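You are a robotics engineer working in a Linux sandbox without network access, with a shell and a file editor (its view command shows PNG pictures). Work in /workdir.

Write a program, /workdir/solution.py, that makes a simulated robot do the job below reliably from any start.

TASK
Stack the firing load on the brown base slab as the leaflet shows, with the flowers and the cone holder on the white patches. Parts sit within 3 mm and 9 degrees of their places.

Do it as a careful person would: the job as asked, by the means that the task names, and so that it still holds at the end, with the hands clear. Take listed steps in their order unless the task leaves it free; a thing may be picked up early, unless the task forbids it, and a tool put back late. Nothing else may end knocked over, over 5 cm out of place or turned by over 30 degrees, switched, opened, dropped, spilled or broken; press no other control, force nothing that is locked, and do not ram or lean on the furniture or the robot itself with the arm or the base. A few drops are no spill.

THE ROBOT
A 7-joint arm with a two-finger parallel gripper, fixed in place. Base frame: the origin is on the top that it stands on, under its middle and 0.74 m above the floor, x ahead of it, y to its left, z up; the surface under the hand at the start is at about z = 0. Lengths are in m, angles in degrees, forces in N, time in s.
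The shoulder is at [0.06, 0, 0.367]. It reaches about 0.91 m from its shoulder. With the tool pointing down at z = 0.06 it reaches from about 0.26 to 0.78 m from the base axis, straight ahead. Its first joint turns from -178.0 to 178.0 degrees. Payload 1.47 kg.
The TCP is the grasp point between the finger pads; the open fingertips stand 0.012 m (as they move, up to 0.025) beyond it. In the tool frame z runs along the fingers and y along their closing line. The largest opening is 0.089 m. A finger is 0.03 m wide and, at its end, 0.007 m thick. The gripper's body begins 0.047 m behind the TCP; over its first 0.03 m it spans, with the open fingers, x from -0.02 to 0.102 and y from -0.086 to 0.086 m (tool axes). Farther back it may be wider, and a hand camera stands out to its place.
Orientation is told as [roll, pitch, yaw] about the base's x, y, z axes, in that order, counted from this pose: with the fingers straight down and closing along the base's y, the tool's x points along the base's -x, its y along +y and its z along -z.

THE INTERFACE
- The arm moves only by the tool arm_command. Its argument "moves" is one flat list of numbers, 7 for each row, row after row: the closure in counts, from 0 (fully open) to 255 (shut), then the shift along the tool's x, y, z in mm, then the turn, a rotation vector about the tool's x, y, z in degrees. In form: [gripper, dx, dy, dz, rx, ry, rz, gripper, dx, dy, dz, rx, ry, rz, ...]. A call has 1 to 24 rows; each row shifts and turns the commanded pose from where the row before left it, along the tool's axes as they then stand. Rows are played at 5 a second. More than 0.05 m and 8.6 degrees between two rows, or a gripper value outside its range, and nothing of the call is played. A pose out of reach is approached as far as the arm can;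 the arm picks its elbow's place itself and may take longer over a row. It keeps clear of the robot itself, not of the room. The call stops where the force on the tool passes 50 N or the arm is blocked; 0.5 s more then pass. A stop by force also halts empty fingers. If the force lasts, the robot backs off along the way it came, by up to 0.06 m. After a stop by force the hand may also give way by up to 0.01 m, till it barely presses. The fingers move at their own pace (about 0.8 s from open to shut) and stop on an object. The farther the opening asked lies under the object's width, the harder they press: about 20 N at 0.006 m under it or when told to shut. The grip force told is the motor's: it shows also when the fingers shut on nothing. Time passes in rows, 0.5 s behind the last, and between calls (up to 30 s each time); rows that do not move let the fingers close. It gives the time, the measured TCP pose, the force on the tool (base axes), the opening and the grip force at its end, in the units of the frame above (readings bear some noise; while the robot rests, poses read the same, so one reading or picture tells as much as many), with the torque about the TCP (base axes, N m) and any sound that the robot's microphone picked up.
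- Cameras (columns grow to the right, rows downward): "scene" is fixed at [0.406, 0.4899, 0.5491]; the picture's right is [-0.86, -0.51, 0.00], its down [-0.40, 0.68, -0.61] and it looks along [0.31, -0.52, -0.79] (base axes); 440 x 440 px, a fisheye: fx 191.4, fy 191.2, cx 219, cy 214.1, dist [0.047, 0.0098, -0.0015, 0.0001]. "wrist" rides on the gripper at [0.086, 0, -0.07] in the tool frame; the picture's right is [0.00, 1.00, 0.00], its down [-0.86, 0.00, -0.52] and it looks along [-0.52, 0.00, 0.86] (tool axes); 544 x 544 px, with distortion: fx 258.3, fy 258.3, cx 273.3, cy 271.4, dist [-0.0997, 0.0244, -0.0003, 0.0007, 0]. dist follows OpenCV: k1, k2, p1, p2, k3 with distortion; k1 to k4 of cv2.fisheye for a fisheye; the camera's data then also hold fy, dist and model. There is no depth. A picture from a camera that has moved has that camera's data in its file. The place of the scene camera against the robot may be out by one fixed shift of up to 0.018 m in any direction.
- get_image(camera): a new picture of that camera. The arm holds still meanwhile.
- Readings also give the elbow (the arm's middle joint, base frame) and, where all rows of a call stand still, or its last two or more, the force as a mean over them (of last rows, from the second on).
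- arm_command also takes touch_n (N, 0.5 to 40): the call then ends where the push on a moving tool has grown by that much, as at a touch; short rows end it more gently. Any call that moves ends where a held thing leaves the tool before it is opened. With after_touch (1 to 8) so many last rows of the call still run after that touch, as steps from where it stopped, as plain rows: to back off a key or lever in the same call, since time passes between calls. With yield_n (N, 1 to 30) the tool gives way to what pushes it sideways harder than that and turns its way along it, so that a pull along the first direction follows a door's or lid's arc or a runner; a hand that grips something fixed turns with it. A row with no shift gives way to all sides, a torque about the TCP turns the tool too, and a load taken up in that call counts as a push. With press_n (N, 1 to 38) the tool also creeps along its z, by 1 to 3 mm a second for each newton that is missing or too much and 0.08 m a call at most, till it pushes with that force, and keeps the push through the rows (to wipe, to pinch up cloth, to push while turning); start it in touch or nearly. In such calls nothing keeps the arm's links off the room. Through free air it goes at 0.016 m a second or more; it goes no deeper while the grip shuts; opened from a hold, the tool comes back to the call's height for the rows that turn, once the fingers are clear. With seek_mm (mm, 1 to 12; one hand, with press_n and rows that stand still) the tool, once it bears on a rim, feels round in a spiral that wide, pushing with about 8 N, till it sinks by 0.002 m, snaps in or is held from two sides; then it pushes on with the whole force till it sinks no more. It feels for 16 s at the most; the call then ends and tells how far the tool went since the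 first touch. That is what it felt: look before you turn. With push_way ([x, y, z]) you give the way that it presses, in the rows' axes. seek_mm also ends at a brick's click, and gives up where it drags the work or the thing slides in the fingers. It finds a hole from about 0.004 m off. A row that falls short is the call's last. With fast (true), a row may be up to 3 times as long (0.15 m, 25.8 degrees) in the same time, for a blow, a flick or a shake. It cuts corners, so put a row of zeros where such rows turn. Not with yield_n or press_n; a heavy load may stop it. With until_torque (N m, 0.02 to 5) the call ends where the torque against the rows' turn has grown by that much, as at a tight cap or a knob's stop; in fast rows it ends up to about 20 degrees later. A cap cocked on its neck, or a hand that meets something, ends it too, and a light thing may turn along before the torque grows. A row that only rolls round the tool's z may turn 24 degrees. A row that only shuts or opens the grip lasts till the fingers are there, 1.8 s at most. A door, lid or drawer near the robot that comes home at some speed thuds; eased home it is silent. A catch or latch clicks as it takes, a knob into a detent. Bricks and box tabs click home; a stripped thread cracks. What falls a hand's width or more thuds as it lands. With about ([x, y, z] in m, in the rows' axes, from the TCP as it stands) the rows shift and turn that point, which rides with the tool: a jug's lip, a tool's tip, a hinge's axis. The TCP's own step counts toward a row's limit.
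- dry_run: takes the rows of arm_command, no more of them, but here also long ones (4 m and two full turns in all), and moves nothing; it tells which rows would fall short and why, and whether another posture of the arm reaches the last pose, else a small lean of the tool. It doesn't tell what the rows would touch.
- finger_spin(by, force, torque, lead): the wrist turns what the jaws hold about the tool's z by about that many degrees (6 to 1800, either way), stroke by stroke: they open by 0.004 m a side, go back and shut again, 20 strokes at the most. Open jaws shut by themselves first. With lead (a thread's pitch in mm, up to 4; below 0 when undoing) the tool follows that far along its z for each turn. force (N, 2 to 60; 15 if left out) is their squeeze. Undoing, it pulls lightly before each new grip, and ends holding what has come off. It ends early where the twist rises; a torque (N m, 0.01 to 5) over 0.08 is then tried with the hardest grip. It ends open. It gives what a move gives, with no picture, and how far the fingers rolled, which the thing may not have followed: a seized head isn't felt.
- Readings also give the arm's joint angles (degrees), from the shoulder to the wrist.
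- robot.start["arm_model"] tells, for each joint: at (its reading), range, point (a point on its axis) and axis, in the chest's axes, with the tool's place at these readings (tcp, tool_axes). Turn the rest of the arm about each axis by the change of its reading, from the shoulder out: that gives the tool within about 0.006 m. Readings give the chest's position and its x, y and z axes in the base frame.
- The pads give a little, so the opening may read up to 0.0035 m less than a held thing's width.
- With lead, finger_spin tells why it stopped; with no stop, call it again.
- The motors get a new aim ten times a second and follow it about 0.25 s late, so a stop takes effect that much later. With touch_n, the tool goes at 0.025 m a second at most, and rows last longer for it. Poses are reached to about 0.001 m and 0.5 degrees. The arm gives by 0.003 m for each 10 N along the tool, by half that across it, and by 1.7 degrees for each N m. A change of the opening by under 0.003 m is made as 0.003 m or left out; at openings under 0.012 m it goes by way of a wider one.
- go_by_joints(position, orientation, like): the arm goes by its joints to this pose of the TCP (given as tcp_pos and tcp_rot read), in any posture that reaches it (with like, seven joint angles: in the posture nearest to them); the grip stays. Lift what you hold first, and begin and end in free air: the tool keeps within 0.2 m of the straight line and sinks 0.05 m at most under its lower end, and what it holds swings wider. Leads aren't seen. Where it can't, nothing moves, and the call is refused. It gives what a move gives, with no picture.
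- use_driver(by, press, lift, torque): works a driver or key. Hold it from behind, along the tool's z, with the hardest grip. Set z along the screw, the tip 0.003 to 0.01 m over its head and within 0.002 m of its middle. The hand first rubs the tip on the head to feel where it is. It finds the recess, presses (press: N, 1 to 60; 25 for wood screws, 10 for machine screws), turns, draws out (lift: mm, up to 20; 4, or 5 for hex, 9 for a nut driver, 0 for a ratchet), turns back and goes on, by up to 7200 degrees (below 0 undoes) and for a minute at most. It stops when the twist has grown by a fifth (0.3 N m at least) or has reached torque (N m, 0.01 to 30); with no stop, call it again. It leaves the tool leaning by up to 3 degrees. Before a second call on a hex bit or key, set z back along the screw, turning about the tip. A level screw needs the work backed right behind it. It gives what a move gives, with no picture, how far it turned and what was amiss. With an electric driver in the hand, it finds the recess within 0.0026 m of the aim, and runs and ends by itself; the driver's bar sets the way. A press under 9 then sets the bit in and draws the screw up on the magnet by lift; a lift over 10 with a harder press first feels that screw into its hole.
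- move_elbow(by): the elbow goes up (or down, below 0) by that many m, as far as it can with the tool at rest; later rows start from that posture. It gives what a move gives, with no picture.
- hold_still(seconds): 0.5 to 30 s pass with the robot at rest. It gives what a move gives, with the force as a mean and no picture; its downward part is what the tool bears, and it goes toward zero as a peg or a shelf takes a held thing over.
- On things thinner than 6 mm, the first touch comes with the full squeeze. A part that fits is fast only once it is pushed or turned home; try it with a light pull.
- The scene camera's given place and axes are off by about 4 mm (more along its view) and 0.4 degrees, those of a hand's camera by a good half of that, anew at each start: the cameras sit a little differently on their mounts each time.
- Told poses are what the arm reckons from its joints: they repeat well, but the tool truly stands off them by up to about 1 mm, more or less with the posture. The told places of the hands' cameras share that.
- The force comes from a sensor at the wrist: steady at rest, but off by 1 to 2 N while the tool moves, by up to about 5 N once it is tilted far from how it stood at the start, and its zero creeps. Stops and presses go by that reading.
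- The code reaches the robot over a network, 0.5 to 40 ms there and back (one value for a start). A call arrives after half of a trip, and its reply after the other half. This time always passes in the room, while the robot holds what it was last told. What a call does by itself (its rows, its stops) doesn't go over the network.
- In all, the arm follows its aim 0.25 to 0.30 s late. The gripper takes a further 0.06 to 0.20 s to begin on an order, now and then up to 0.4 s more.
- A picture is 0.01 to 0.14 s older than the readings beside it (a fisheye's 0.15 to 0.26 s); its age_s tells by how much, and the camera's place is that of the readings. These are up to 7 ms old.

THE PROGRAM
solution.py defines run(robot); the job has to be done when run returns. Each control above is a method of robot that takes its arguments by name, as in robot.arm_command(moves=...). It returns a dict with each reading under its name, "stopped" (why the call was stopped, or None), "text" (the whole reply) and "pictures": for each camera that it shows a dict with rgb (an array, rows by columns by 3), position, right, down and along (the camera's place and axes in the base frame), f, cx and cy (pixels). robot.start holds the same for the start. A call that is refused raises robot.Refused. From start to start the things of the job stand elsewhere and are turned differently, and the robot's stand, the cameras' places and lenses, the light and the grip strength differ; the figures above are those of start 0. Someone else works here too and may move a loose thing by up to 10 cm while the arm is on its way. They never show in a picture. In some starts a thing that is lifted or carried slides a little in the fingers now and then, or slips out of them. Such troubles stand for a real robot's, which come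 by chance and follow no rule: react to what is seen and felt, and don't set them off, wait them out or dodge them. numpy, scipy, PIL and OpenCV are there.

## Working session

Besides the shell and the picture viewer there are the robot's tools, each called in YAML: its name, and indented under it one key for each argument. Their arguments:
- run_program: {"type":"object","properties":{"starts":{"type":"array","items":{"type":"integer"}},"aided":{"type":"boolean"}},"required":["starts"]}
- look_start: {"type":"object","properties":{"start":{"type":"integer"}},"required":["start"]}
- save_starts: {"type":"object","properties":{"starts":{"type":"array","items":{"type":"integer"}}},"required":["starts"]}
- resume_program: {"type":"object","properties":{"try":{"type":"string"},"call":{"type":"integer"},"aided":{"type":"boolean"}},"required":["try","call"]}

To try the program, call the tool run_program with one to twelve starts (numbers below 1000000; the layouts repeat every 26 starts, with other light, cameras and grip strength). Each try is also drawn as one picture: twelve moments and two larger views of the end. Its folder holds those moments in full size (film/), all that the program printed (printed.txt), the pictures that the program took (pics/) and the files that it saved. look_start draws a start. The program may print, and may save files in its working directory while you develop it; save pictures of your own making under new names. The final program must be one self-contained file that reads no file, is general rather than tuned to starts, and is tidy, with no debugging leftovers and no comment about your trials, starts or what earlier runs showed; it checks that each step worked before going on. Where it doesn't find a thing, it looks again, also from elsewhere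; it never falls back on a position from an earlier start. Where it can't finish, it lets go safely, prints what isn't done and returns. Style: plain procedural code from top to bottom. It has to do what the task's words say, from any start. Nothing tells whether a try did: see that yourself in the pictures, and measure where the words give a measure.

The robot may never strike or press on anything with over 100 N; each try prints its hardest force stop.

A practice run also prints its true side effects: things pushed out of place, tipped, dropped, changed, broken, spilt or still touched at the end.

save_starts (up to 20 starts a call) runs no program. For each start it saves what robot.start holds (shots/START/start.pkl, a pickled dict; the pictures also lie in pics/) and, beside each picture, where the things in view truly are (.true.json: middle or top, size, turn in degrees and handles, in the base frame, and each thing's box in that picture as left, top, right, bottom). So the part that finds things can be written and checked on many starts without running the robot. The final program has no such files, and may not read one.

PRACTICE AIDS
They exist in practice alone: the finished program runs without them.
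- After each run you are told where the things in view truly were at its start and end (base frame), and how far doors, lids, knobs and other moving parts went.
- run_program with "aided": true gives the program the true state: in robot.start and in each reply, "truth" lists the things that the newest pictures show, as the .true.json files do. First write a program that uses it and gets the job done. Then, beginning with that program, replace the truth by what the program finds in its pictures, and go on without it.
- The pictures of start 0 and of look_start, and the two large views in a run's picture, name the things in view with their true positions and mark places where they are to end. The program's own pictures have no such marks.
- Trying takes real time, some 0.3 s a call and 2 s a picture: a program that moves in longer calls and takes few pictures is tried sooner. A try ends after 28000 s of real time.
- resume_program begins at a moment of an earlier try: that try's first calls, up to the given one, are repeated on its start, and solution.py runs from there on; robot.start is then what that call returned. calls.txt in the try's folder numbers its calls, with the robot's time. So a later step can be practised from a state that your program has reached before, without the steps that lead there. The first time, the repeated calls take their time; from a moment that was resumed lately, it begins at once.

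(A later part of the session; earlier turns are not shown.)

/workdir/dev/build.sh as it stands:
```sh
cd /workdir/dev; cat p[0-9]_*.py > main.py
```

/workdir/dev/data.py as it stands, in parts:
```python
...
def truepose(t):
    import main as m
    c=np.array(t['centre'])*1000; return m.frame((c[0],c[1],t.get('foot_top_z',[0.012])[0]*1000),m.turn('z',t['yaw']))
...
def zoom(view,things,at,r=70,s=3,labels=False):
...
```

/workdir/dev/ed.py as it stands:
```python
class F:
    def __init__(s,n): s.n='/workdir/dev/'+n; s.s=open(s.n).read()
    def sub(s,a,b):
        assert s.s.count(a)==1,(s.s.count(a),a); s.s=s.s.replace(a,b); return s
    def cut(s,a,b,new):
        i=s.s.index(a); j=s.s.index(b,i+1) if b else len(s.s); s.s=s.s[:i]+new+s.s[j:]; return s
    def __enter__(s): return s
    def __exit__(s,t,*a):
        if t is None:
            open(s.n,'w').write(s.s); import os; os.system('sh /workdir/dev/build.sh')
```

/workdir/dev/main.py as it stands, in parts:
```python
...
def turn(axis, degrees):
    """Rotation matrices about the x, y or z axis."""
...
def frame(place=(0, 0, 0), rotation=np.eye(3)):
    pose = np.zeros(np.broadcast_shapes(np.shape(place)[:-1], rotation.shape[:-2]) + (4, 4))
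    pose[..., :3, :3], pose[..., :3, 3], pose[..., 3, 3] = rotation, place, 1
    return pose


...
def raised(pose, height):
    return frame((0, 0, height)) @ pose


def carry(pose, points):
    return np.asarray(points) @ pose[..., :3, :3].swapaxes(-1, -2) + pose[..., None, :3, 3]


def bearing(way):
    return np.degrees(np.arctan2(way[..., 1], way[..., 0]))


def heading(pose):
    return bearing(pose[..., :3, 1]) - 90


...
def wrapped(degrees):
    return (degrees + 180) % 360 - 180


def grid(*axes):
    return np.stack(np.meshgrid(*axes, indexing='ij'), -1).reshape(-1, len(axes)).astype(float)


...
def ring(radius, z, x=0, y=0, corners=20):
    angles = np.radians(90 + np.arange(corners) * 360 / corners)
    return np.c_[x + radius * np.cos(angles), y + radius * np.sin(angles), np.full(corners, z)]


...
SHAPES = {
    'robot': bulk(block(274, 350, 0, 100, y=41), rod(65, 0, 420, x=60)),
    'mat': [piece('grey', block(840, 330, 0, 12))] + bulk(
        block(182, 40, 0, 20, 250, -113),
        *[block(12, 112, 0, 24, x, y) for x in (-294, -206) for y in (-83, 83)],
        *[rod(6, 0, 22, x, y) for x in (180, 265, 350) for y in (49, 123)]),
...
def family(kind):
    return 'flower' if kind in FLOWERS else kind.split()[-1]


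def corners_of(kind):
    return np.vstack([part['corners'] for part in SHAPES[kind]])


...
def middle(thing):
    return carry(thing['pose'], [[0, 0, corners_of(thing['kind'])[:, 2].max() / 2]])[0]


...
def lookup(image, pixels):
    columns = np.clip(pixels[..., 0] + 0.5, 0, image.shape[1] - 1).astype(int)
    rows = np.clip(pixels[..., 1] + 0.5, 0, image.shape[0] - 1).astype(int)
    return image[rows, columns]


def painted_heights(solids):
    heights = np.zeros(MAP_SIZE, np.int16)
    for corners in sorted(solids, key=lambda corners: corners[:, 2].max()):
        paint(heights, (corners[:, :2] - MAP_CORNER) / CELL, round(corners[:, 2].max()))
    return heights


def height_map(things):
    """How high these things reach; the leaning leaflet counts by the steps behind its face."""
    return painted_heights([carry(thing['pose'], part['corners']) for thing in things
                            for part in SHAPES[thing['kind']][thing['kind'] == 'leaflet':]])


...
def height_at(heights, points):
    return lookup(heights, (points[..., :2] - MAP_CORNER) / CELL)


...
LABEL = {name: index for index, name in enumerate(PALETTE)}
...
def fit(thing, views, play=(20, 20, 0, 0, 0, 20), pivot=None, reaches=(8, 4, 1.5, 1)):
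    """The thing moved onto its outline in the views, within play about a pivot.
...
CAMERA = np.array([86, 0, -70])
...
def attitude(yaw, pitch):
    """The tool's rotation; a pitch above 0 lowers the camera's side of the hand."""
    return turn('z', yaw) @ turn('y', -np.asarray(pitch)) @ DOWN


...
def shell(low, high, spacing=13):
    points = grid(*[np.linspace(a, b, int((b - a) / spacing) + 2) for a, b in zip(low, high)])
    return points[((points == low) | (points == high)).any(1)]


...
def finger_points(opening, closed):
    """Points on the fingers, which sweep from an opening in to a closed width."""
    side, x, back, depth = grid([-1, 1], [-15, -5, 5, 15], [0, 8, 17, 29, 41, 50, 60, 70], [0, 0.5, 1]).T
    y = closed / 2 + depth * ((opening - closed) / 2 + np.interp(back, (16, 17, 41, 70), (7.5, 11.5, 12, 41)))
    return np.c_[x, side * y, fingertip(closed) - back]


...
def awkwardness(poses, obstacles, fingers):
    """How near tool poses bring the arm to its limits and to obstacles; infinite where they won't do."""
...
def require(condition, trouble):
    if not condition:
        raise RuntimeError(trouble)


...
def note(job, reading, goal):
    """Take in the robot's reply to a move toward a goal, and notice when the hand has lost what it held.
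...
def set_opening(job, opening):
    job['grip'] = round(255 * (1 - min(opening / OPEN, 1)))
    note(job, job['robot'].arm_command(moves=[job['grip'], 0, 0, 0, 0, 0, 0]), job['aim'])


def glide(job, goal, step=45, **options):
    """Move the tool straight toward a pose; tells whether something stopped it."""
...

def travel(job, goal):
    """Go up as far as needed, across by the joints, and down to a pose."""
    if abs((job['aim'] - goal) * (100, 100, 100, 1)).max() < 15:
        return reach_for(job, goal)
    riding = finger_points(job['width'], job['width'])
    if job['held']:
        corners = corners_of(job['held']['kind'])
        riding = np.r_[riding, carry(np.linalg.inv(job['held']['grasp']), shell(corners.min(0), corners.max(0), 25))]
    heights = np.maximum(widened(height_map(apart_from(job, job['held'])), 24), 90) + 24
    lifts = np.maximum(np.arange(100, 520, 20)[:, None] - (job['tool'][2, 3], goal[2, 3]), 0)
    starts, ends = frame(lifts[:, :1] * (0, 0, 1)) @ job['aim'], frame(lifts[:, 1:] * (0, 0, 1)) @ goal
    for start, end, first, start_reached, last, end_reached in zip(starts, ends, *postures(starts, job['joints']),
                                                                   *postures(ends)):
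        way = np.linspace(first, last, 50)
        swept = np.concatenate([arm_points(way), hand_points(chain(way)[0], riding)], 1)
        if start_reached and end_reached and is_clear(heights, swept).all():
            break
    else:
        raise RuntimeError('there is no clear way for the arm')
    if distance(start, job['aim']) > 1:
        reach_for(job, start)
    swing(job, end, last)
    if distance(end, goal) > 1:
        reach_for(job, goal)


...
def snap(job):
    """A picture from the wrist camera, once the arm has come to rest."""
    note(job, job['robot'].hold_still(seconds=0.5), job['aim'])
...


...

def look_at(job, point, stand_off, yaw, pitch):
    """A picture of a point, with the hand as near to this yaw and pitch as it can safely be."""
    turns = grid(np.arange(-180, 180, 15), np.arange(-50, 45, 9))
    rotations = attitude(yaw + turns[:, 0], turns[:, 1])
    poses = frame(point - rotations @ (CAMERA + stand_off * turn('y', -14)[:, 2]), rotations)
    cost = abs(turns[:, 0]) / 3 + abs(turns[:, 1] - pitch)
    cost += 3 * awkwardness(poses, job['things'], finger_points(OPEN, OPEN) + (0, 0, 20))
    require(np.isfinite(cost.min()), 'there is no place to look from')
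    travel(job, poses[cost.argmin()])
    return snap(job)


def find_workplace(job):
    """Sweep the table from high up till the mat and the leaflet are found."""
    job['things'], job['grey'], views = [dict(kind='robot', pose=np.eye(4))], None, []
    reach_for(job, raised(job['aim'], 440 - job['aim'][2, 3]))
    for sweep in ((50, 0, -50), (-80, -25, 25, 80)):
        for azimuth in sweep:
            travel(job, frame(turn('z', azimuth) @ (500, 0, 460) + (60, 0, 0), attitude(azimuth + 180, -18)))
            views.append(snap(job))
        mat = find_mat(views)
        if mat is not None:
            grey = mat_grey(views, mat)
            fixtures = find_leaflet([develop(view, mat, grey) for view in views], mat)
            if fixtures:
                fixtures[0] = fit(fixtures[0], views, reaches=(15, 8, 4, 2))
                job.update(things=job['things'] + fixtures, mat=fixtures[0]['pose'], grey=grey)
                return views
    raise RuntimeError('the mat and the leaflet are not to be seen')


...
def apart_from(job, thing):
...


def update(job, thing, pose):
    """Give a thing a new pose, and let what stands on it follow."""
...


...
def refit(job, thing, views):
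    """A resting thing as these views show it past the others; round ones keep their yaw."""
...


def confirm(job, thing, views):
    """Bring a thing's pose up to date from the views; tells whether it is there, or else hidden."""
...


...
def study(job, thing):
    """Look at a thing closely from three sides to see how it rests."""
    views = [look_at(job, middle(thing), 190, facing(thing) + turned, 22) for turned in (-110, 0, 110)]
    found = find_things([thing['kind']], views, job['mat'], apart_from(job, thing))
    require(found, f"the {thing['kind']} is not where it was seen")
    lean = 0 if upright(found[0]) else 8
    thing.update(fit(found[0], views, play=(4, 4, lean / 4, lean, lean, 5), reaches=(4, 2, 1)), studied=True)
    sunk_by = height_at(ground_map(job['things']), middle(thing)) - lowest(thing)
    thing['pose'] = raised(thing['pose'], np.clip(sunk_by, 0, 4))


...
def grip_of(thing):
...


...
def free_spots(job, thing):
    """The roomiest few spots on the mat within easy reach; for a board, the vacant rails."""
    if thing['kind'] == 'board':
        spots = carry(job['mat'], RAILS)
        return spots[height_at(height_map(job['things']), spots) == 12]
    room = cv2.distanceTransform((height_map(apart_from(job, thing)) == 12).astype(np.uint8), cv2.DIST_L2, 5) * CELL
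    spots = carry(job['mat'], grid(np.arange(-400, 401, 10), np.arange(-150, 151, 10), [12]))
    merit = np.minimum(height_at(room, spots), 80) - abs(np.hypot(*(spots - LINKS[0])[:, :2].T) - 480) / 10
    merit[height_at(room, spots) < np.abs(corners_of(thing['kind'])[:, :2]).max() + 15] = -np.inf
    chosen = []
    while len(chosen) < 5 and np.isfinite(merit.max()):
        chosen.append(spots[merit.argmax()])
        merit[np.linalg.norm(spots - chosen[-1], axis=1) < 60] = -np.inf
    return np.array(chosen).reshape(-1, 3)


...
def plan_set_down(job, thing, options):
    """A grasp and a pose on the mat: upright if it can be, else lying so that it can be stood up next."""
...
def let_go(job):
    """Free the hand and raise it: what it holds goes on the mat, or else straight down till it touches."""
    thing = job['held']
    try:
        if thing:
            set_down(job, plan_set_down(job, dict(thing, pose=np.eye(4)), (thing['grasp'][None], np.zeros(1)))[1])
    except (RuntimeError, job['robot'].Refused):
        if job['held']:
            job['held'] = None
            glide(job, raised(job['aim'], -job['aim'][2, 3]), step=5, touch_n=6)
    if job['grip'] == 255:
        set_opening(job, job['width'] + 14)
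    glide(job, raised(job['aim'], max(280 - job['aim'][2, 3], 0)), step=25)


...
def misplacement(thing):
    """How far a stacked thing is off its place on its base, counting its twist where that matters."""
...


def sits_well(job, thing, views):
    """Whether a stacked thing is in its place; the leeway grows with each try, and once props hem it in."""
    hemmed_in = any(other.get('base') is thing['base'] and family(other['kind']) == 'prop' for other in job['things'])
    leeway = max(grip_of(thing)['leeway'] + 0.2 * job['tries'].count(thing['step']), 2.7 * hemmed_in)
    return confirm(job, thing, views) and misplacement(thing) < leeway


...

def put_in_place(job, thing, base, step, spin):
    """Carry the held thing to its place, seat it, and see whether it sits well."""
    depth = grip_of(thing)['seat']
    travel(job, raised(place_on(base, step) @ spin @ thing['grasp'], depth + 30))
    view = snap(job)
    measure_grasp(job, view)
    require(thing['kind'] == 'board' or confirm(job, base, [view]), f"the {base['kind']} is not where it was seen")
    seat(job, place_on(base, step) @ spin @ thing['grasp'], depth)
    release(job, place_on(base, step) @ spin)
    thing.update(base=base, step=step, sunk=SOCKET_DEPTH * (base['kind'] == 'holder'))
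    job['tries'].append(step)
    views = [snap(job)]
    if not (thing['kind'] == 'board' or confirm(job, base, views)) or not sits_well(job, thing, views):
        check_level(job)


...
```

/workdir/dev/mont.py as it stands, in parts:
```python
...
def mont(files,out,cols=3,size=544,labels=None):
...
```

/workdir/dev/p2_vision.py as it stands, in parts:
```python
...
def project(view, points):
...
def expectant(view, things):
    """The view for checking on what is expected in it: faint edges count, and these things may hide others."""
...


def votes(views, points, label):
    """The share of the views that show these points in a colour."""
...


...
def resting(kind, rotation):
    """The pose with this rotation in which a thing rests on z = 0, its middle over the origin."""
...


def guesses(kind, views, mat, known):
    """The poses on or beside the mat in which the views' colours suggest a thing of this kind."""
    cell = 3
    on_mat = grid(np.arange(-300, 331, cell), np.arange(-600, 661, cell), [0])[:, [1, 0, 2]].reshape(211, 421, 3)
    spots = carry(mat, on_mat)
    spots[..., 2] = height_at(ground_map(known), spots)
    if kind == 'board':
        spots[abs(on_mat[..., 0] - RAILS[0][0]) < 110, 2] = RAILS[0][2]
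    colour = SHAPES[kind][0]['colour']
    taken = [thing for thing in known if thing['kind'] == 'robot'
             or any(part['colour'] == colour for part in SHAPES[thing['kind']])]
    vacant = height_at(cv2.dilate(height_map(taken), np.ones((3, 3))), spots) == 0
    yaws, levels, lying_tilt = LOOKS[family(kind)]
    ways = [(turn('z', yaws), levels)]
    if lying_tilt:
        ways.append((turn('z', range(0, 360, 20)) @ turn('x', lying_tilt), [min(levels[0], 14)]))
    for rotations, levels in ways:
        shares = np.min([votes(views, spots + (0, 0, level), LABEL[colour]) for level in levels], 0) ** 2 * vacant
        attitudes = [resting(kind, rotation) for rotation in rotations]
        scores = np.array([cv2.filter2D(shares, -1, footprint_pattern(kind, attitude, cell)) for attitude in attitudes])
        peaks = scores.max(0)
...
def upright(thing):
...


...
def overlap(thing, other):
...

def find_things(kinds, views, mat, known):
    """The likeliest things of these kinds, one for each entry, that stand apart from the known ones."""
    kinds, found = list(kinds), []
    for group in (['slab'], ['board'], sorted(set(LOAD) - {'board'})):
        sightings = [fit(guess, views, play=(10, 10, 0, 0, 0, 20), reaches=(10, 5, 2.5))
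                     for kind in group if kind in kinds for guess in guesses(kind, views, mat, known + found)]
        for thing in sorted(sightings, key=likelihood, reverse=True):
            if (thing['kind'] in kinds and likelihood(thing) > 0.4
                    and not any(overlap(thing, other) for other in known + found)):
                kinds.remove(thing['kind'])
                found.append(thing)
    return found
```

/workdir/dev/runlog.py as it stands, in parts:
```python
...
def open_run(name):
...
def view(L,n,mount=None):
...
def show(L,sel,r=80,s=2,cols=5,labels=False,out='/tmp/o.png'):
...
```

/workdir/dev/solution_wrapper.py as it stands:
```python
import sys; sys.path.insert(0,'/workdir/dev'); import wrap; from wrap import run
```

```bash
cd /workdir/dev; python t_cmp.py 023_start0 22 32 | cut -c1-250; python - <<'E'
from runlog import *
L=open_run('023_start0')
for n in (24,25,26): print(n,[t for t in L['truth'][n] if 'green' in t['name']])
show(L,lambda tag,t,n:n in(24,25,27,28) and 'cone' in t['kind'],r=70,s=3,cols=4)
E
python t_err.py 018 019 020 023 | grep -E "cone|holder"
```

```text
22 tool [-21.6 130.6] h-3 | r holde [-22.3 130.6] T[-22.5 130.2] 
23 tool [  0.6 -41.8] h-180 | h holde [  0.3 -41.7] T[  2.2 -42.2] t0 dz0.4 | r slab [0.4 0.1] T[ 0.6 -0.4] 
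24 tool [  0.2 -41.7] h-180 | r slab [0.3 0.2] T[ 0.6 -0.4] | r holde [  1.3 -41.6] T[  2.2 -42.2] 
25 tool [-341.2  146.1] h-3 | r green [-342.3  146.8] T[-342.4  146.9] 
26 tool [-28.2 -41.5] h-180 | h green [-28.3 -41.5] T[-25.4 -41.7] t1 dz1.7 | r holde [  1.3 -41.5] T[  2.2 -42.2] 
27 tool [-29.7 -41.9] h-180 | r holde [  3.  -41.4] T[  2.9 -41.6] | r green [-25.  -41.6] T[-26.1 -42.4] 
28 tool [-201.7  140.5] h-3 | r white [-201.9  140.7] T[-202.6  140.5] 
29 tool [  2.2 -41.1] h-179 | h white [  1.8 -41. ] T[  2.9 -41.6] t0 dz0.4 | r holde [  3.1 -41.4] T[  2.9 -41.6] 
30 tool [  2.7 -40.9] h-179 | r holde [  4.5 -41. ] T[  4.3 -41.6] | r white [  5.3 -40.9] T[  4.3 -41.6] 
31 tool [-271.5  143.3] h-4 | r blue  [-272.3  143.8] T[-271.8  143.7] 
32 tool [ 32.6 -40.2] h-179 | h blue  [ 32.7 -40.6] T[ 33.4 -40.8] t0 dz0.0 | r holde [  4.3 -41. ] T[  4.3 -41.6] 
24 []
25 [{'name': 'green firing cone', 'centre': [0.408, 0.324, 0.041], 'size': [0.016, 0.014, 0.058], 'yaw': 135.0, 'tilt': 0, 'foot_top_z': [0.012, 0.07]}]
26 [{'name': 'green firing cone', 'centre': [0.515, -0.029, 0.105], 'size': [0.016, 0.014, 0.058], 'yaw': -42.0, 'tilt': 1, 'foot_top_z': [0.076, 0.134]}]
('cone', 'hand', 1, 'stack') 43 med 1.0 p90 1.4 max 3.9 s0.58 020_start4 39
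('cone', 'refit', 1, 'mat') 53 med 0.7 p90 1.5 max 3.5 s0.71 020_start4 38
('cone', 'refit', 1, 'stack') 46 med 1.0 p90 1.6 max 4.5 s0.85 020_start4 40
('cone', 'refit', 2, 'stack') 148 med 0.7 p90 1.4 max 4.2 s0.89 020_start4 44
('holder', 'hand', 1, 'stack') 20 med 0.7 p90 1.1 max 2.0 s0.63 023_start0 23
('holder', 'refit', 1, 'mat') 18 med 0.7 p90 1.4 max 1.7 s0.94 018_start14 20
('holder', 'refit', 1, 'stack') 144 med 0.7 p90 1.1 max 1.8 s0.96 020_start9 24
('holder', 'refit', 2, 'stack') 57 med 0.7 p90 1.0 max 1.4 s0.89 019_start25 23
```

```bash
cd /workdir; cat > solution.py <<'E'
import sys; sys.path.insert(0,'/workdir/dev')
import numpy as np, main as m
np.set_printoptions(precision=2,suppress=True)
def run(robot):
    job=dict(robot=robot,held=None,grip=255); r0=robot.hold_still(seconds=0.5); m.note(job,r0,np.eye(4))
    R=m.turn('z',m.heading(job['tool']))
    def show(tag):
        r=robot.hold_still(seconds=0.5); F=(np.array(r['ft_force'])-r0['ft_force'])@R; T=(np.array(r['wrist_torque'])-r0['wrist_torque'])@R
        print(tag,round(1000*r['tcp_pos'][2],1),F,T,(1000*np.array([-T[1],T[0]])/max(F[2],1)).round()); return F[2]
    m.glide(job,m.raised(job['aim'],-70),step=3,touch_n=8); show('touch')
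    for force in (8,12,16,20):
        z=job['tool'][2,3]; s=m.glide(job,m.raised(job['aim'],-10),step=3,touch_n=force); print(force,s,round(job['tool'][2,3]-z,1),end=' '); show('')
    p=robot.get_image(camera='scene'); print([(t['name'][:7],t['tilt']) for t in p['truth'] if t['centre'][2]>0.06 and 'kiln' in t['name']])
    m.glide(job,m.raised(job['aim'],30),step=10)
    p=robot.get_image(camera='scene'); print([(t['name'][:7],t['tilt']) for t in p['truth'] if t['centre'][2]>0.06 and 'kiln' in t['name']])
E
grep -A6 "PICK board" runs/023_start17/trace.txt | cut -c1-80
```

```text
[241 p46 326s] PICK board [ 862 -170   28] y-221 p-42 
[246 p47 335s]   board s0.98 [0.4 0.1]
[251 p47 343s]  w24.0
[255 p48 347s]  hand s0.99 [-0.1 -0.4  1.1] ry-0.1
[257 p48 352s]  gap 0.1 [ 0.8 -0.2] 
[261 p49 356s]   board s1.00 [ 0.8 -0.2]
[261 p49 356s]  off [-0.7 -0.4]
--
[438 p79 607s] PICK board [ 745 -287   28] y-225 p-12 
[443 p80 614s]   board s1.00 [-0.2  0.1]
[447 p80 620s]  w25.3
[451 p81 624s]  hand s1.00 [-0.1 -0.4  0.1] 
[453 p81 630s]  gap -0.2 [ 0.4 -0.3] 
[457 p82 633s]   board s1.00 [ 0.5 -0.3]
[457 p82 633s]  off [-0.6 -0.2]
```

resume_program:
  try: "020_start23"
  call: 461
  aided: true

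```text
start 23: the program ran to its end; ended at 719 s after 17 calls; force stops 0; side effects: kiln shelf is still touched; picture: runs/024_start23/film.png
truly, at the start (base frame, m): kiln base slab middle [0.703, -0.069, 0.026], turned -139.0 degrees; tall kiln prop middle [0.39, -0.039, 0.056], turned -134.0 degrees; tall kiln prop middle [0.35, 0.046, 0.056], turned 135.0 degrees; tall kiln prop middle [0.407, 0.184, 0.056], turned -30.0 degrees; kiln shelf board middle [0.861, -0.171, 0.029], turned 135.0 degrees; short kiln prop middle [0.564, -0.038, 0.047], turned -34.0 degrees; short kiln prop middle [0.377, 0.238, 0.047], turned 93.0 degrees; short kiln prop middle [0.365, 0.125, 0.047], turned -158.0 degrees; kiln shelf board middle [0.745, -0.288, 0.029], turned 135.0 degrees; unfired rose middle [0.46, 0.157, 0.03], turned 135.0 degrees; unfired dahlia middle [0.418, 0.285, 0.028], turned -37.0 degrees; unfired peony middle [0.552, -0.151, 0.03], turned -102.0 degrees; cone holder middle [0.628, 0.099, 0.02], turned -41.0 degrees; green firing cone middle [0.479, 0.253, 0.041], turned 135.0 degrees; white firing cone middle [0.578, 0.154, 0.041], turned 135.0 degrees; blue firing cone middle [0.529, 0.204, 0.041], turned 135.0 degrees
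truly, at the end (base frame, m): kiln base slab middle [0.703, -0.069, 0.026], turned -139.0 degrees; tall kiln prop middle [0.728, 0.013, 0.074], turned -54.0 degrees; tall kiln prop middle [0.619, -0.081, 0.074], turned -140.0 degrees; kiln shelf board middle [0.704, -0.069, 0.105], turned -139.0 degrees; short kiln prop middle [0.737, -0.107, 0.144], turned 64.0 degrees; short kiln prop middle [0.727, 0.013, 0.144], turned -137.0 degrees; short kiln prop middle [0.654, -0.054, 0.122], turned -59.0 degrees; kiln shelf board middle [0.704, -0.069, 0.177], turned -139.0 degrees; unfired dahlia middle [0.757, -0.047, 0.125], turned 12.0 degrees; cone holder middle [0.677, -0.038, 0.038], turned -139.0 degrees; green firing cone middle [0.698, -0.019, 0.063], turned -139.0 degrees; white firing cone middle [0.676, -0.038, 0.063], turned -139.0 degrees; blue firing cone middle [0.654, -0.057, 0.063], turned -139.0 degrees; kiln ware board middle [0.626, -0.053, 0.012], turned 135.0 degrees; firing load leaflet middle [0.425, -0.254, 0.133], turned 135.0 degrees
touch 185.2 [-0.4  -0.31  1.3 ] [ 0.11 -0.07 -0.01] [53. 86.]
8 True -0.1  185.2 [-0.17  0.41  1.6 ] [ 0.09 -0.06 -0.01] [40. 56.]
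12 True 0.0  185.1 [-0.02  0.28  1.1 ] [ 0.07 -0.02 -0.01] [21. 66.]
16 False -0.3  184.7 [ 2.76 -3.55 13.4 ] [0.09 0.21 0.01] [-16.   7.]
20 False -4.5  180.3 [ 5.05 -5.64 21.2 ] [-0.02  0.04 -0.02] [-2. -1.]
[('tall ki', 1), ('tall ki', 1), ('kiln sh', 1), ('short k', 0), ('short k', 1), ('short k', 91), ('kiln sh', 11)]
[('tall ki', 0), ('tall ki', 0), ('kiln sh', 0), ('short k', 0), ('short k', 0), ('short k', 90), ('kiln sh', 10)]
```

```bash
cd /workdir; cat > solution.py <<'E'
import sys; sys.path.insert(0,'/workdir/dev')
import numpy as np, main as m
np.set_printoptions(precision=2,suppress=True)
def run(robot):
    job=dict(robot=robot,held=None,grip=255); r0=robot.hold_still(seconds=0.5); m.note(job,r0,np.eye(4))
    R=m.turn('z',m.heading(job['tool']))
    def show(tag):
        r=robot.hold_still(seconds=0.5); F=(np.array(r['ft_force'])-r0['ft_force'])@R; T=(np.array(r['wrist_torque'])-r0['wrist_torque'])@R
        robot.get_image(camera='wrist'); p=robot.get_image(camera='scene')
        print(tag,r['width'],F,T,[(t['name'][:7],t['tilt']) for t in p['truth'] if t['centre'][2]>0.06 and 'kiln' in t['name']])
    m.glide(job,m.raised(job['aim'],-70),step=3,touch_n=8); show('touch')
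    m.set_opening(job,35); show('open'); show('open')
    m.set_opening(job,0); show('shut')
    m.glide(job,m.raised(job['aim'],30),step=10); show('lifted')
E
```

```text
(no output)
```

resume_program:
  try: "020_start23"
  call: 461
  aided: true

```text
start 23: the program ran to its end; ended at 711 s after 20 calls; force stops 0; side effects: kiln shelf is still touched; picture: runs/025_start23/film.png
truly, at the start (base frame, m): kiln base slab middle [0.703, -0.069, 0.026], turned -139.0 degrees; tall kiln prop middle [0.39, -0.039, 0.056], turned -134.0 degrees; tall kiln prop middle [0.35, 0.046, 0.056], turned 135.0 degrees; tall kiln prop middle [0.407, 0.184, 0.056], turned -30.0 degrees; kiln shelf board middle [0.861, -0.171, 0.029], turned 135.0 degrees; short kiln prop middle [0.564, -0.038, 0.047], turned -34.0 degrees; short kiln prop middle [0.377, 0.238, 0.047], turned 93.0 degrees; short kiln prop middle [0.365, 0.125, 0.047], turned -158.0 degrees; kiln shelf board middle [0.745, -0.288, 0.029], turned 135.0 degrees; unfired rose middle [0.46, 0.157, 0.03], turned 135.0 degrees; unfired dahlia middle [0.418, 0.285, 0.028], turned -37.0 degrees; unfired peony middle [0.552, -0.151, 0.03], turned -102.0 degrees; cone holder middle [0.628, 0.099, 0.02], turned -41.0 degrees; green firing cone middle [0.479, 0.253, 0.041], turned 135.0 degrees; white firing cone middle [0.578, 0.154, 0.041], turned 135.0 degrees; blue firing cone middle [0.529, 0.204, 0.041], turned 135.0 degrees
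truly, at the end (base frame, m): kiln base slab middle [0.703, -0.069, 0.026], turned -139.0 degrees; tall kiln prop middle [0.727, 0.013, 0.074], turned -53.0 degrees; tall kiln prop middle [0.618, -0.081, 0.074], turned -140.0 degrees; tall kiln prop middle [0.736, -0.107, 0.074], turned 57.0 degrees; kiln shelf board middle [0.703, -0.069, 0.105], turned -139.0 degrees; short kiln prop middle [0.688, 0.008, 0.144], turned -132.0 degrees; short kiln prop middle [0.656, -0.05, 0.121], turned -55.0 degrees; kiln shelf board middle [0.651, -0.077, 0.148], turned -137.0 degrees; unfired dahlia middle [0.756, -0.047, 0.125], turned 12.0 degrees; cone holder middle [0.676, -0.038, 0.038], turned -139.0 degrees; green firing cone middle [0.698, -0.019, 0.063], turned -139.0 degrees; white firing cone middle [0.676, -0.038, 0.063], turned -139.0 degrees; blue firing cone middle [0.654, -0.057, 0.063], turned -139.0 degrees; kiln ware board middle [0.626, -0.053, 0.012], turned 135.0 degrees; firing load leaflet middle [0.425, -0.254, 0.133], turned 135.0 degrees
touch 0.0248 [-0.31  0.4   0.6 ] [ 0.04 -0.06  0.  ] [('tall ki', 0), ('tall ki', 0), ('kiln sh', 0), ('short k', 0), ('short k', 0), ('short k', 90), ('kiln sh', 0)]
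open 0.0348 [ 0.15 -0.13  4.2 ] [-0.03 -0.02  0.02] [('tall ki', 0), ('tall ki', 0), ('kiln sh', 0), ('short k', 5), ('short k', 3), ('short k', 90), ('kiln sh', 17)]
open 0.0348 [ 0.3  -0.26  4.1 ] [-0.02 -0.04  0.02] [('tall ki', 0), ('tall ki', 0), ('kiln sh', 0), ('short k', 6), ('short k', 3), ('short k', 90), ('kiln sh', 16)]
shut 0.0236 [ 2.34 -0.95  6.2 ] [-0.07 -0.01  0.04] [('tall ki', 0), ('tall ki', 0), ('kiln sh', 0), ('short k', 2), ('short k', 0), ('short k', 90), ('kiln sh', 14)]
lifted 0.0 [-0.03 -0.5   4.1 ] [-0.03 -0.02  0.02] [('tall ki', 0), ('tall ki', 0), ('tall ki', 0), ('kiln sh', 0), ('short k', 41), ('short k', 90), ('kiln sh', 29)]
```

```bash
cp /workdir/dev/solution_wrapper.py /workdir/solution.py; cd /workdir/dev; cat > t_abs.py <<'E'
from runlog import *
import os
def filled(thing,view,others):
    part=m.SHAPES[thing['kind']][0]; H=m.corners_of(thing['kind'])[:,2].max()
    pts=m.carry(thing['pose'],m.grid([0],[0],np.linspace(H-24,H-4,6))); lab=m.lookup(view['labels'],m.project(view,pts))
    return np.mean(np.isin(lab,[m.LABEL['clay'],m.LABEL['unseen']]))
A=[];P=[]
for a in sys.argv[1:]:
  for d in sorted(glob.glob(f'/workdir/runs/{a}*')):
    L=open_run(os.path.basename(d)); seen=set()
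    for tag,t,ns in L['fits']:
        if t['kind']!='board' or len(ns)!=2 or not 95<t['pose'][2,3]<105 or tuple(ns) in seen: continue
        seen.add(tuple(ns)); V=[view(L,n) for n in ns]
        others=[o for tg,o,k in L['fits'] if k==ns and o['kind']!='short prop']
        for pin in m.PINS:
            p=dict(kind='short prop',pose=t['pose']@m.frame((*pin,9)))
            there=any('short' in o['name'] and np.linalg.norm(np.array(o['centre'])*1000-m.middle(p))<5 for n in ns for o in L['truth'][n])
            s=m.refit(dict(things=others),p,V)
            (P if there else A).append((s['support'],min(filled(p,v,others) for v in V)))
for n,X in (('absent',A),('present',P)):
    X=np.array(X); print(n,len(X),np.percentile(X,[0,10,50,90,100],axis=0).T.round(2).tolist())
E
python t_abs.py 019 023
```

```text
absent 39 [[0.06, 0.07, 0.17, 0.28, 0.38], [0.0, 0.0, 0.0, 0.0, 0.0]]
present 30 [[0.58, 0.6, 0.67, 0.73, 0.77], [1.0, 1.0, 1.0, 1.0, 1.0]]
```

```bash
cd /workdir/dev; python - <<'E'
from runlog import *
from mont import mont
fs=[];lb=[]
for r in ('023_start5','020_start4','023_start17','023_start6'):
    L=open_run(r); n=[ns[0] for tag,t,ns in L['fits'] if tag=='hand' and t['kind']=='board'][0]; fs.append(L['files'][n-1]); lb.append(f"p{-np.degrees(np.arcsin(view(L,n)['tool'][2,0])):.0f}")
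mont(fs,'/tmp/o.png',4,380,lb)
E
grep -h "PICK board" ../runs/0{18,19,20,23}*/trace.txt | grep -o "p-\?[0-9]* $" | sort | uniq -c | tr '\n' ';'
```

```text
     11 p-0 ;     13 p-12 ;      1 p-24 ;      8 p-42 ;      1 p-48 ;      1 p-54 ;      1 p-6 ;
```

View /tmp/o.png

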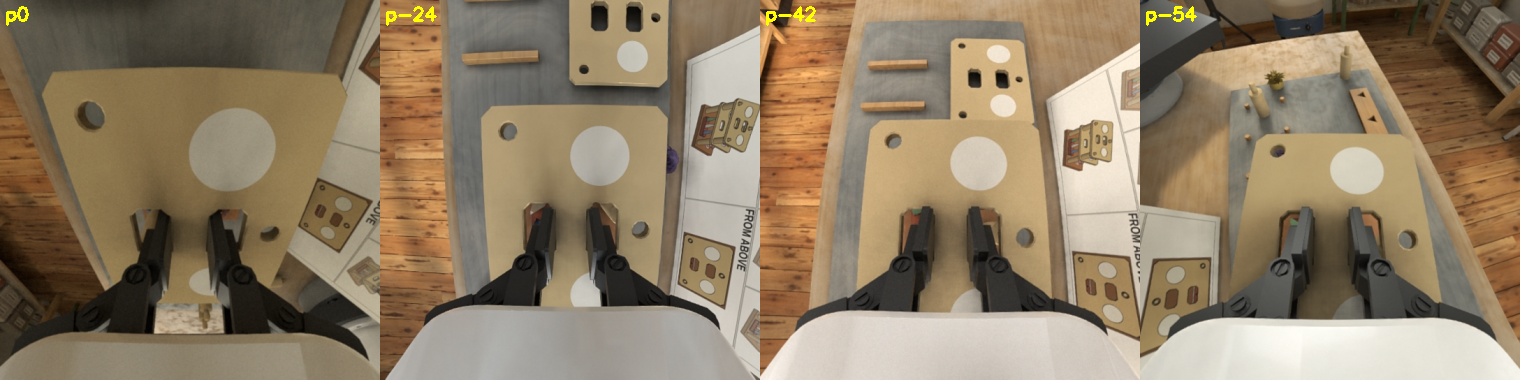

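```bash
cd /workdir/dev; cat > t_lying.py <<'E'
from runlog import *
import time
L=open_run('020_start23'); ns=[int(a) for a in sys.argv[1:]]
T=[t for n in ns for t in L['truth'][n]]; print({(t['name'][:9],tuple(t['centre']),t['tilt']) for t in T if 'short' in t['name'] or 'peony' in t['name']})
board=[t for tag,t,k in L['fits'] if t['kind']=='board' and k==[83,84]][0]
known=[board]+[dict(kind=k,pose=truepose([t for t in T if k in t['name']][0])) for k in ('dahlia','peony')]
V=[m.expectant(view(L,n),known) for n in ns]
t0=time.time()
G=[dict(kind='short prop',pose=board['pose']@m.frame(s)@m.resting('short prop',m.turn('z',y)@m.turn('x',90))) for s in m.grid(np.arange(-70,71,14),np.arange(-56,57,14),[9]) for y in range(0,360,30)]
F=[m.fit(g,V,play=(10,10,0,0,0,20),reaches=(8,4,2,1)) for g in G]
print(len(G),time.time()-t0); out=[]
for f in sorted(F,key=lambda f:-f['support']):
    if all(np.linalg.norm(m.middle(f)-m.middle(o))>4 for o in out) and len(out)<10:
        out.append(f); print(round(f['support'],2),round(f['in_sight']),m.middle(f).round(),round(m.bearing(f['pose'][:3,2])),sum(np.linalg.norm(m.middle(f)-m.middle(o))<2 for o in F))
E
python t_lying.py 92 93 & python t_lying.py 94 95 96 97 98 99 > /tmp/b.txt; wait; cat /tmp/b.txt
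```

```text
{('short kil', (0.669, -0.084, 0.122), 90), ('unfired p', (0.665, -0.125, 0.127), 0), ('short kil', (0.634, 0.019, 0.047), 0), ('short kil', (0.66, -0.043, 0.122), 90)}
1188 23.288394689559937
0.8 218 [660. -44. 121.] 8 1
0.61 146 [642. -46. 121.] -172 1
0.57 148 [665. -86. 121.] -164 2
0.53 145 [704. -70. 121.] -169 11
0.51 129 [766. -37. 121.] 161 3
0.5 197 [693. -78. 121.] 15 8
0.5 84 [748. -14. 121.] -46 11
0.5 134 [756. -24. 121.] 128 8
0.5 166 [747. -34. 121.] -169 9
0.5 194 [717. -83. 121.] 135 2
{('short kil', (0.66, -0.043, 0.122), 90), ('short kil', (0.669, -0.084, 0.122), 90), ('short kil', (0.634, 0.019, 0.047), 0), ('unfired p', (0.665, -0.125, 0.127), 0)}
1188 53.5447461605072
0.57 107 [777. -47. 121.] 131 1
0.53 372 [665. -86. 121.] -164 7
0.51 382 [645. -46. 121.] -172 12
0.5 381 [663. -44. 121.] 8 1
0.48 331 [692. -79. 121.] 15 7
0.48 143 [ 642. -106.  121.] -49 7
0.47 203 [723. -71. 121.] 12 11
0.46 353 [650. -93. 121.] 99 2
0.44 216 [773. -66. 121.] -170 9
0.44 194 [747. -12. 121.] 132 8
```

```bash
cd /workdir/dev; python - <<'E'
s=open('t_lying.py').read()
s=s.replace("G=[dict","""def fill(t):
    P=m.carry(t['pose'],np.r_[m.ring(8,6,corners=4),m.ring(8,19,corners=4),m.ring(8,32,corners=4),m.ring(8,45,corners=4),[(0,0,60)]])
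    return m.votes(V,P,m.LABEL['clay']).mean()
G=[dict""").replace("np.arange(-70,71,14),np.arange(-56,57,14)","np.arange(-70,71,10),np.arange(-55,56,10)").replace("range(0,360,30)","range(0,360,20)")
s=s.replace("for g in G]","for g in G if fill(g)>0.85]\nfor f in F: f['support']*=fill(f)**2").replace("print(len(G),","print(len(F),").replace("len(out)<10","len(out)<7")
open('t_lying.py','w').write(s)
E
python t_lying.py 92 93 & python t_lying.py 94 95 96 97 98 99 > /tmp/b.txt; wait; cat /tmp/b.txt;  python t_lying.py 128 129 & python t_lying.py 111 112 > /tmp/b.txt; wait; cat /tmp/b.txt
```

```text
{('short kil', (0.669, -0.084, 0.122), 90), ('short kil', (0.66, -0.043, 0.122), 90), ('unfired p', (0.665, -0.125, 0.127), 0), ('short kil', (0.634, 0.019, 0.047), 0)}
767 11.507049322128296
0.8 218 [660. -44. 121.] 8 1
0.71 147 [670. -84. 121.] -164 1
0.62 149 [675. -83. 121.] -164 2
0.54 217 [655. -44. 121.] 8 2
0.53 196 [687. -80. 121.] 15 4
0.53 145 [642. -46. 121.] -172 3
0.53 217 [664. -43. 121.] 8 3
{('unfired p', (0.665, -0.125, 0.127), 0), ('short kil', (0.669, -0.084, 0.122), 90), ('short kil', (0.634, 0.019, 0.047), 0), ('short kil', (0.66, -0.043, 0.122), 90)}
744 26.909621238708496
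0.71 381 [660. -44. 121.] 8 1
0.56 383 [655. -45. 121.] 8 2
0.51 331 [687. -80. 121.] 15 6
0.49 381 [667. -43. 121.] 8 10
0.48 384 [642. -46. 121.] -172 3
0.45 372 [666. -86. 121.] -165 5
0.4 257 [706. -11. 121.] 49 7
{('short kil', (0.634, 0.019, 0.047), 0), ('unfired p', (0.68, -0.116, 0.127), 0), ('short kil', (0.672, -0.084, 0.121), 90), ('short kil', (0.659, -0.043, 0.122), 90)}
664 10.827839612960815
0.69 191 [660. -44. 121.] 8 1
0.56 191 [665. -43. 121.] 8 4
0.53 191 [655. -44. 121.] 9 2
0.53 165 [642. -46. 121.] -172 3
0.47 125 [761. -93. 121.] 28 1
0.47 137 [691. -22. 121.] 51 4
0.46 173 [719. -25. 121.] -152 12
{('unfired p', (0.68, -0.116, 0.127), 0), ('short kil', (0.634, 0.019, 0.047), 0), ('short kil', (0.671, -0.084, 0.121), 90), ('short kil', (0.659, -0.043, 0.122), 90)}
709 11.289939641952515
0.82 218 [660. -44. 121.] 8 2
0.52 217 [666. -43. 121.] 8 7
0.5 145 [642. -46. 121.] -172 2
0.47 235 [630. -74. 121.] 11 8
0.46 157 [726. -19. 121.] -84 15
0.46 153 [658. -76. 121.] -96 10
0.46 195 [690. -23. 121.] -146 8
```

```bash
cd /workdir/dev; python - <<'E'
from runlog import *
from mont import mont
L=open_run('020_start23'); ims=[]
for n in (92,93,111,112):
    v=view(L,n); t=dict(kind='short prop',pose=m.frame((670 if n<100 else 671.5,-84,109))@m.resting('short prop',m.turn('z',-74)@m.turn('x',90)))
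    ims.append(zoom(m.expectant(v,[]),[(t,t['pose'])],(680,-70,120),r=95,s=2))
for n in (92,93,111,112): ims.append(zoom(view(L,n),[],(680,-70,120),r=95,s=2,labels=True))
mont(ims,'/tmp/o.png',4,0)
E
```

```text
(no output)
```

View /tmp/o.png

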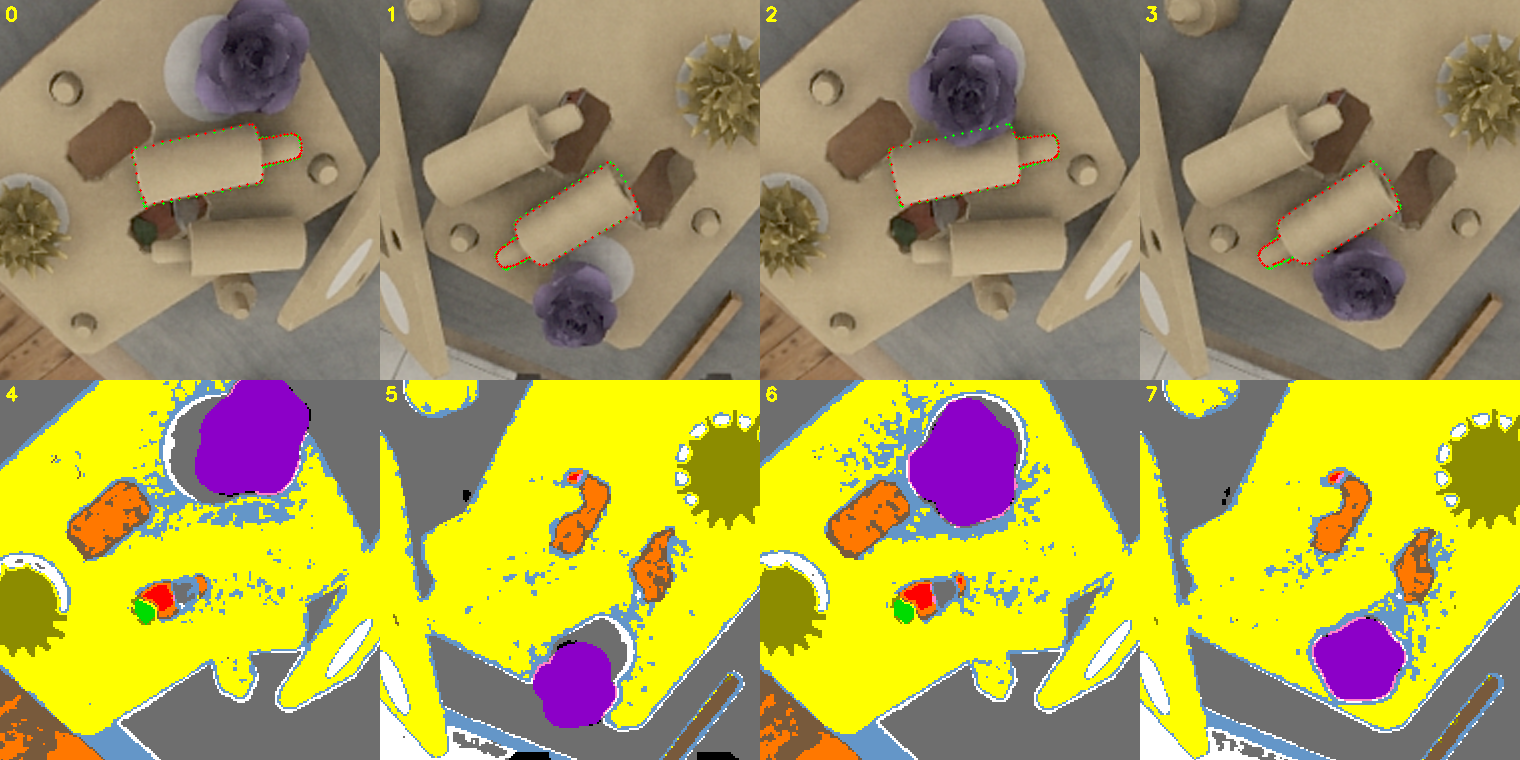

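```bash
cd /workdir/dev; python - <<'E'
from ed import F
with F('p2_vision.py') as f:
    f.sub('''def find_things(kinds, views, mat, known):''','''def could_be_there(prop, views, heights):
    """Whether all views show clay, or nothing, along a prop's axis at these heights."""
    points = carry(prop['pose'], grid([0], [0], heights))
    labels = np.array([lookup(view['labels'], project(view, points)) for view in views])
    return np.isin(labels, [LABEL[name] for name in ('clay', 'table', 'wood', 'unseen')]).mean(1).min() > 0.5


def find_on_board(kind, board, views, known):
    """The likeliest prop lying on a board, from which only faint edges set it off; or None."""
    views = [expectant(view, known) for view in views]
    attitudes = [resting(kind, rotation) for rotation in turn('z', range(0, 360, 20)) @ turn('x', 90)]
    spots = board['pose'] @ frame(grid(np.arange(-70, 71, 10), np.arange(-55, 56, 10), [9]))
    props = [dict(kind=kind, pose=spot @ attitude) for spot in spots for attitude in attitudes]
    for _ in range(2):
        sightings = [fit(prop, views, play=(10, 10, 0, 0, 0, 20), reaches=(6, 3, 1.5, 1)) for prop in props
                     if could_be_there(prop, views, np.arange(4, 50, 5))
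                     and not any(overlap(prop, other) for other in known)]
        sightings.sort(key=lambda prop: prop['support'], reverse=True)
        props = [dict(prop, pose=prop['pose'] @ frame((0, 0, shift)))
                 for prop in sightings[:30] for shift in range(-8, 9, 2)]
    return next((prop for prop in sightings if prop['support'] > 0.55), None)


def find_things(kinds, views, mat, known):''')
E
cat > t_lying.py <<'E'
from runlog import *
import time
L=open_run('020_start23'); ns=[int(a) for a in sys.argv[1:]]
T=[t for n in ns for t in L['truth'][n]]; print({tuple(t['centre']) for t in T if 'short' in t['name'] and t['tilt']})
board=[t for tag,t,k in L['fits'] if t['kind']=='board' and k==[83,84]][0]
known=[board]+[dict(kind=k,pose=truepose([t for t in T if k in t['name']][0])) for k in ('dahlia','peony')]
V=[view(L,n) for n in ns]
for i in range(3):
    t0=time.time(); f=m.find_on_board('short prop',board,V,known)
    if not f: print('none',round(time.time()-t0)); break
    print(round(f['support'],2),round(f['in_sight']),m.middle(f).round(),round(m.bearing(f['pose'][:3,2])),round(time.time()-t0)); known.append(f)
E
python t_lying.py 92 93 & python t_lying.py 94 95 96 97 98 99 > /tmp/b.txt; wait; cat /tmp/b.txt;  python t_lying.py 128 129 & python t_lying.py 111 112 > /tmp/b.txt; wait; cat /tmp/b.txt
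```

```text
{(0.669, -0.084, 0.122), (0.66, -0.043, 0.122)}
0.84 147 [670. -84. 121.] -164 37
0.8 218 [660. -44. 121.] 8 37
0.57 49 [ 648. -106.  121.] -71 33
{(0.669, -0.084, 0.122), (0.66, -0.043, 0.122)}
0.73 381 [660. -44. 121.] 8 86
0.7 375 [670. -84. 121.] -164 80
none 73
{(0.672, -0.084, 0.121), (0.659, -0.043, 0.122)}
0.73 166 [672. -85. 121.] -164 37
0.7 190 [660. -44. 121.] 8 35
0.6 45 [651. -71. 121.] 90 31
{(0.659, -0.043, 0.122), (0.671, -0.084, 0.121)}
0.83 140 [671. -84. 121.] -164 38
0.8 218 [660. -44. 121.] 8 35
0.65 26 [649. -64. 121.] 131 31
```

```bash
cd /workdir/dev; python - <<'E'
from ed import F
with F('p2_vision.py') as f:
    f.cut('def find_on_board(','def find_things(','''def find_on_board(kind, board, views, known):
    """A list of the likeliest prop astray on a board, from which only faint edges set it off."""
    def merit(prop):
        return prop['support'] * min(prop['in_sight'] / 100, 1)

    views = [expectant(view, known) for view in views]
    attitudes = [np.eye(4)] + [resting(kind, rotation) for rotation in turn('z', range(0, 360, 20)) @ turn('x', 90)]
    spots = board['pose'] @ frame(grid(np.arange(-70, 71, 10), np.arange(-55, 56, 10), [9]))
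    props = [dict(kind=kind, pose=spot @ attitude) for spot in spots for attitude in attitudes]
    for _ in range(2):
        props = [prop for prop in props if could_be_there(prop, views, np.arange(4, 50, 5))
                 and not any(overlap(prop, other) for other in known)]
        best = sorted((fit(prop, views, play=(10, 10, 0, 0, 0, 20), reaches=(6, 3, 1.5, 1)) for prop in props),
                      key=merit, reverse=True)[:30]
        props = [dict(prop, pose=prop['pose'] @ frame((0, 0, shift)))
                 for prop in best for shift in ([0] if upright(prop) else range(-8, 9, 2))]
    return [prop for prop in best[:1] if merit(prop) > 0.58]


''')
    f.sub('''                found.append(thing)
    return found''','''                found.append(thing)
    boards = [thing for thing in known if thing['kind'] == 'board' and 'base' in thing]
    for kind in kinds:
        if boards and family(kind) == 'prop':
            found += find_on_board(kind, boards[0], views, known + found)
    return found''')
    f.cut("    taken = [thing for thing in known if thing['kind'] == 'robot'","    yaws, levels, lying_tilt",'''    taken = painted_heights([carry(thing['pose'], part['corners']) for thing in known for part in SHAPES[thing['kind']]
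                             if part['colour'] == colour or thing['kind'] == 'robot'])
    vacant = height_at(cv2.dilate(taken, np.ones((3, 3))), spots) == 0
''')
with F('p3_arm.py') as f:
    f.sub('''    riding = finger_points(job['width'], job['width'])
    if job['held']:
        corners = corners_of(job['held']['kind'])
        riding = np.r_[riding, carry(np.linalg.inv(job['held']['grasp']), shell(corners.min(0), corners.max(0), 25))]
    heights''','''    riding = riding_points(job)
    heights''')
    f.sub('''def travel(job, goal):''','''def riding_points(job):
    """Points on the fingers and around what they hold, in the tool's frame."""
    fingers = finger_points(job['width'], job['width'])
    if not job['held']:
        return fingers
    corners = corners_of(job['held']['kind'])
    return np.r_[fingers, carry(np.linalg.inv(job['held']['grasp']), shell(corners.min(0), corners.max(0), 25))]


def travel(job, goal):''')
with F('p4_look.py') as f:
    f.cut('def look_at(','def find_workplace(','''def look_from(job, poses, prices):
    """A picture from the cheapest of these tool poses that is safe."""
    cost = prices + 3 * awkwardness(poses, apart_from(job, job['held']), riding_points(job) + (0, 0, 20))
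    require(np.isfinite(cost.min()), 'there is no place to look from')
    travel(job, poses[cost.argmin()])
    return snap(job)


def look_at(job, point, stand_off, yaw, pitch):
    """A picture of a point, with the hand as near to this yaw and pitch as it can safely be."""
    turns = grid(np.arange(-180, 180, 15), np.arange(-50, 45, 9))
    rotations = attitude(yaw + turns[:, 0], turns[:, 1])
    poses = frame(point - rotations @ (CAMERA + stand_off * turn('y', -14)[:, 2]), rotations)
    return look_from(job, poses, abs(turns[:, 0]) / 3 + abs(turns[:, 1] - pitch))


def look_past_board(job, point, azimuth):
    """A picture of a point past a long side of the held board, which stays level, from about this azimuth."""
    yaws, sides = grid(np.arange(0, 360, 15), [-1, 1]).T
    rotations = turn('z', yaws) @ job['aim'][:3, :3]
    sights = (rotations @ ((-155, 0, 255) + np.outer(sides, (0, 267, 0)))[..., None])[..., 0]
    poses = frame(point - sights - rotations @ CAMERA, rotations)
    return look_from(job, poses, abs(wrapped(bearing(-sights) - azimuth)) / 2)


''')
    f.sub('''    lean = 0 if upright(found[0]) else 8
    thing.update(fit(found[0], views,''','''    lean, views = 0 if upright(found[0]) else 8, [expectant(view, apart_from(job, thing)) for view in views]
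    thing.update(fit(found[0], views,''')
with F('p5_job.py') as f:
    f.sub("return spots[height_at(height_map(job['things']), spots) == 12]","return spots[height_at(height_map(apart_from(job, thing)), spots) == 12]")
    f.sub("plan_set_down(job, dict(thing, pose=np.eye(4)), (thing['grasp'][None], np.zeros(1)))","plan_set_down(job, thing, (thing['grasp'][None], np.zeros(1)))")
    f.sub('''def put_in_place(''','''def check_props(job, base):
    """With the board already in the hand, see from both ends of the mat that the props still stand to bear it."""
    point = raised(base['pose'], 70)[:3, 3]
    views = [look_past_board(job, point, heading(job['mat']) + turned) for turned in (180, 0)]
    for prop in job['things']:
        if family(prop['kind']) == 'prop' and prop.get('base') is base:
            top = corners_of(prop['kind'])[:, 2].max()
            require(could_be_there(prop, views, top - np.arange(6, 31, 4)), f"a {prop['kind']} no longer stands")


def put_in_place(''')
    f.sub('''    depth = grip_of(thing)['seat']
    travel(job, raised(place_on''','''    depth = grip_of(thing)['seat']
    if thing['kind'] == 'board':
        check_props(job, base)
    travel(job, raised(place_on''')
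    f.sub('''    return confirm(job, thing, views) and misplacement(thing) < leeway''','''    return confirm(job, thing, views) and misplacement(thing) < leeway''')
E
grep -n "def apart_from" -A2 main.py; grep -n "def rests_on" -A2 main.py
```

```text
917:def apart_from(job, thing):
918-    return [other for other in job['things'] if other is not thing and not rests_on(other, thing)]
919-
913:def rests_on(thing, base):
914-    return 'base' in thing and (thing['base'] is base or rests_on(thing['base'], base))
915-
```

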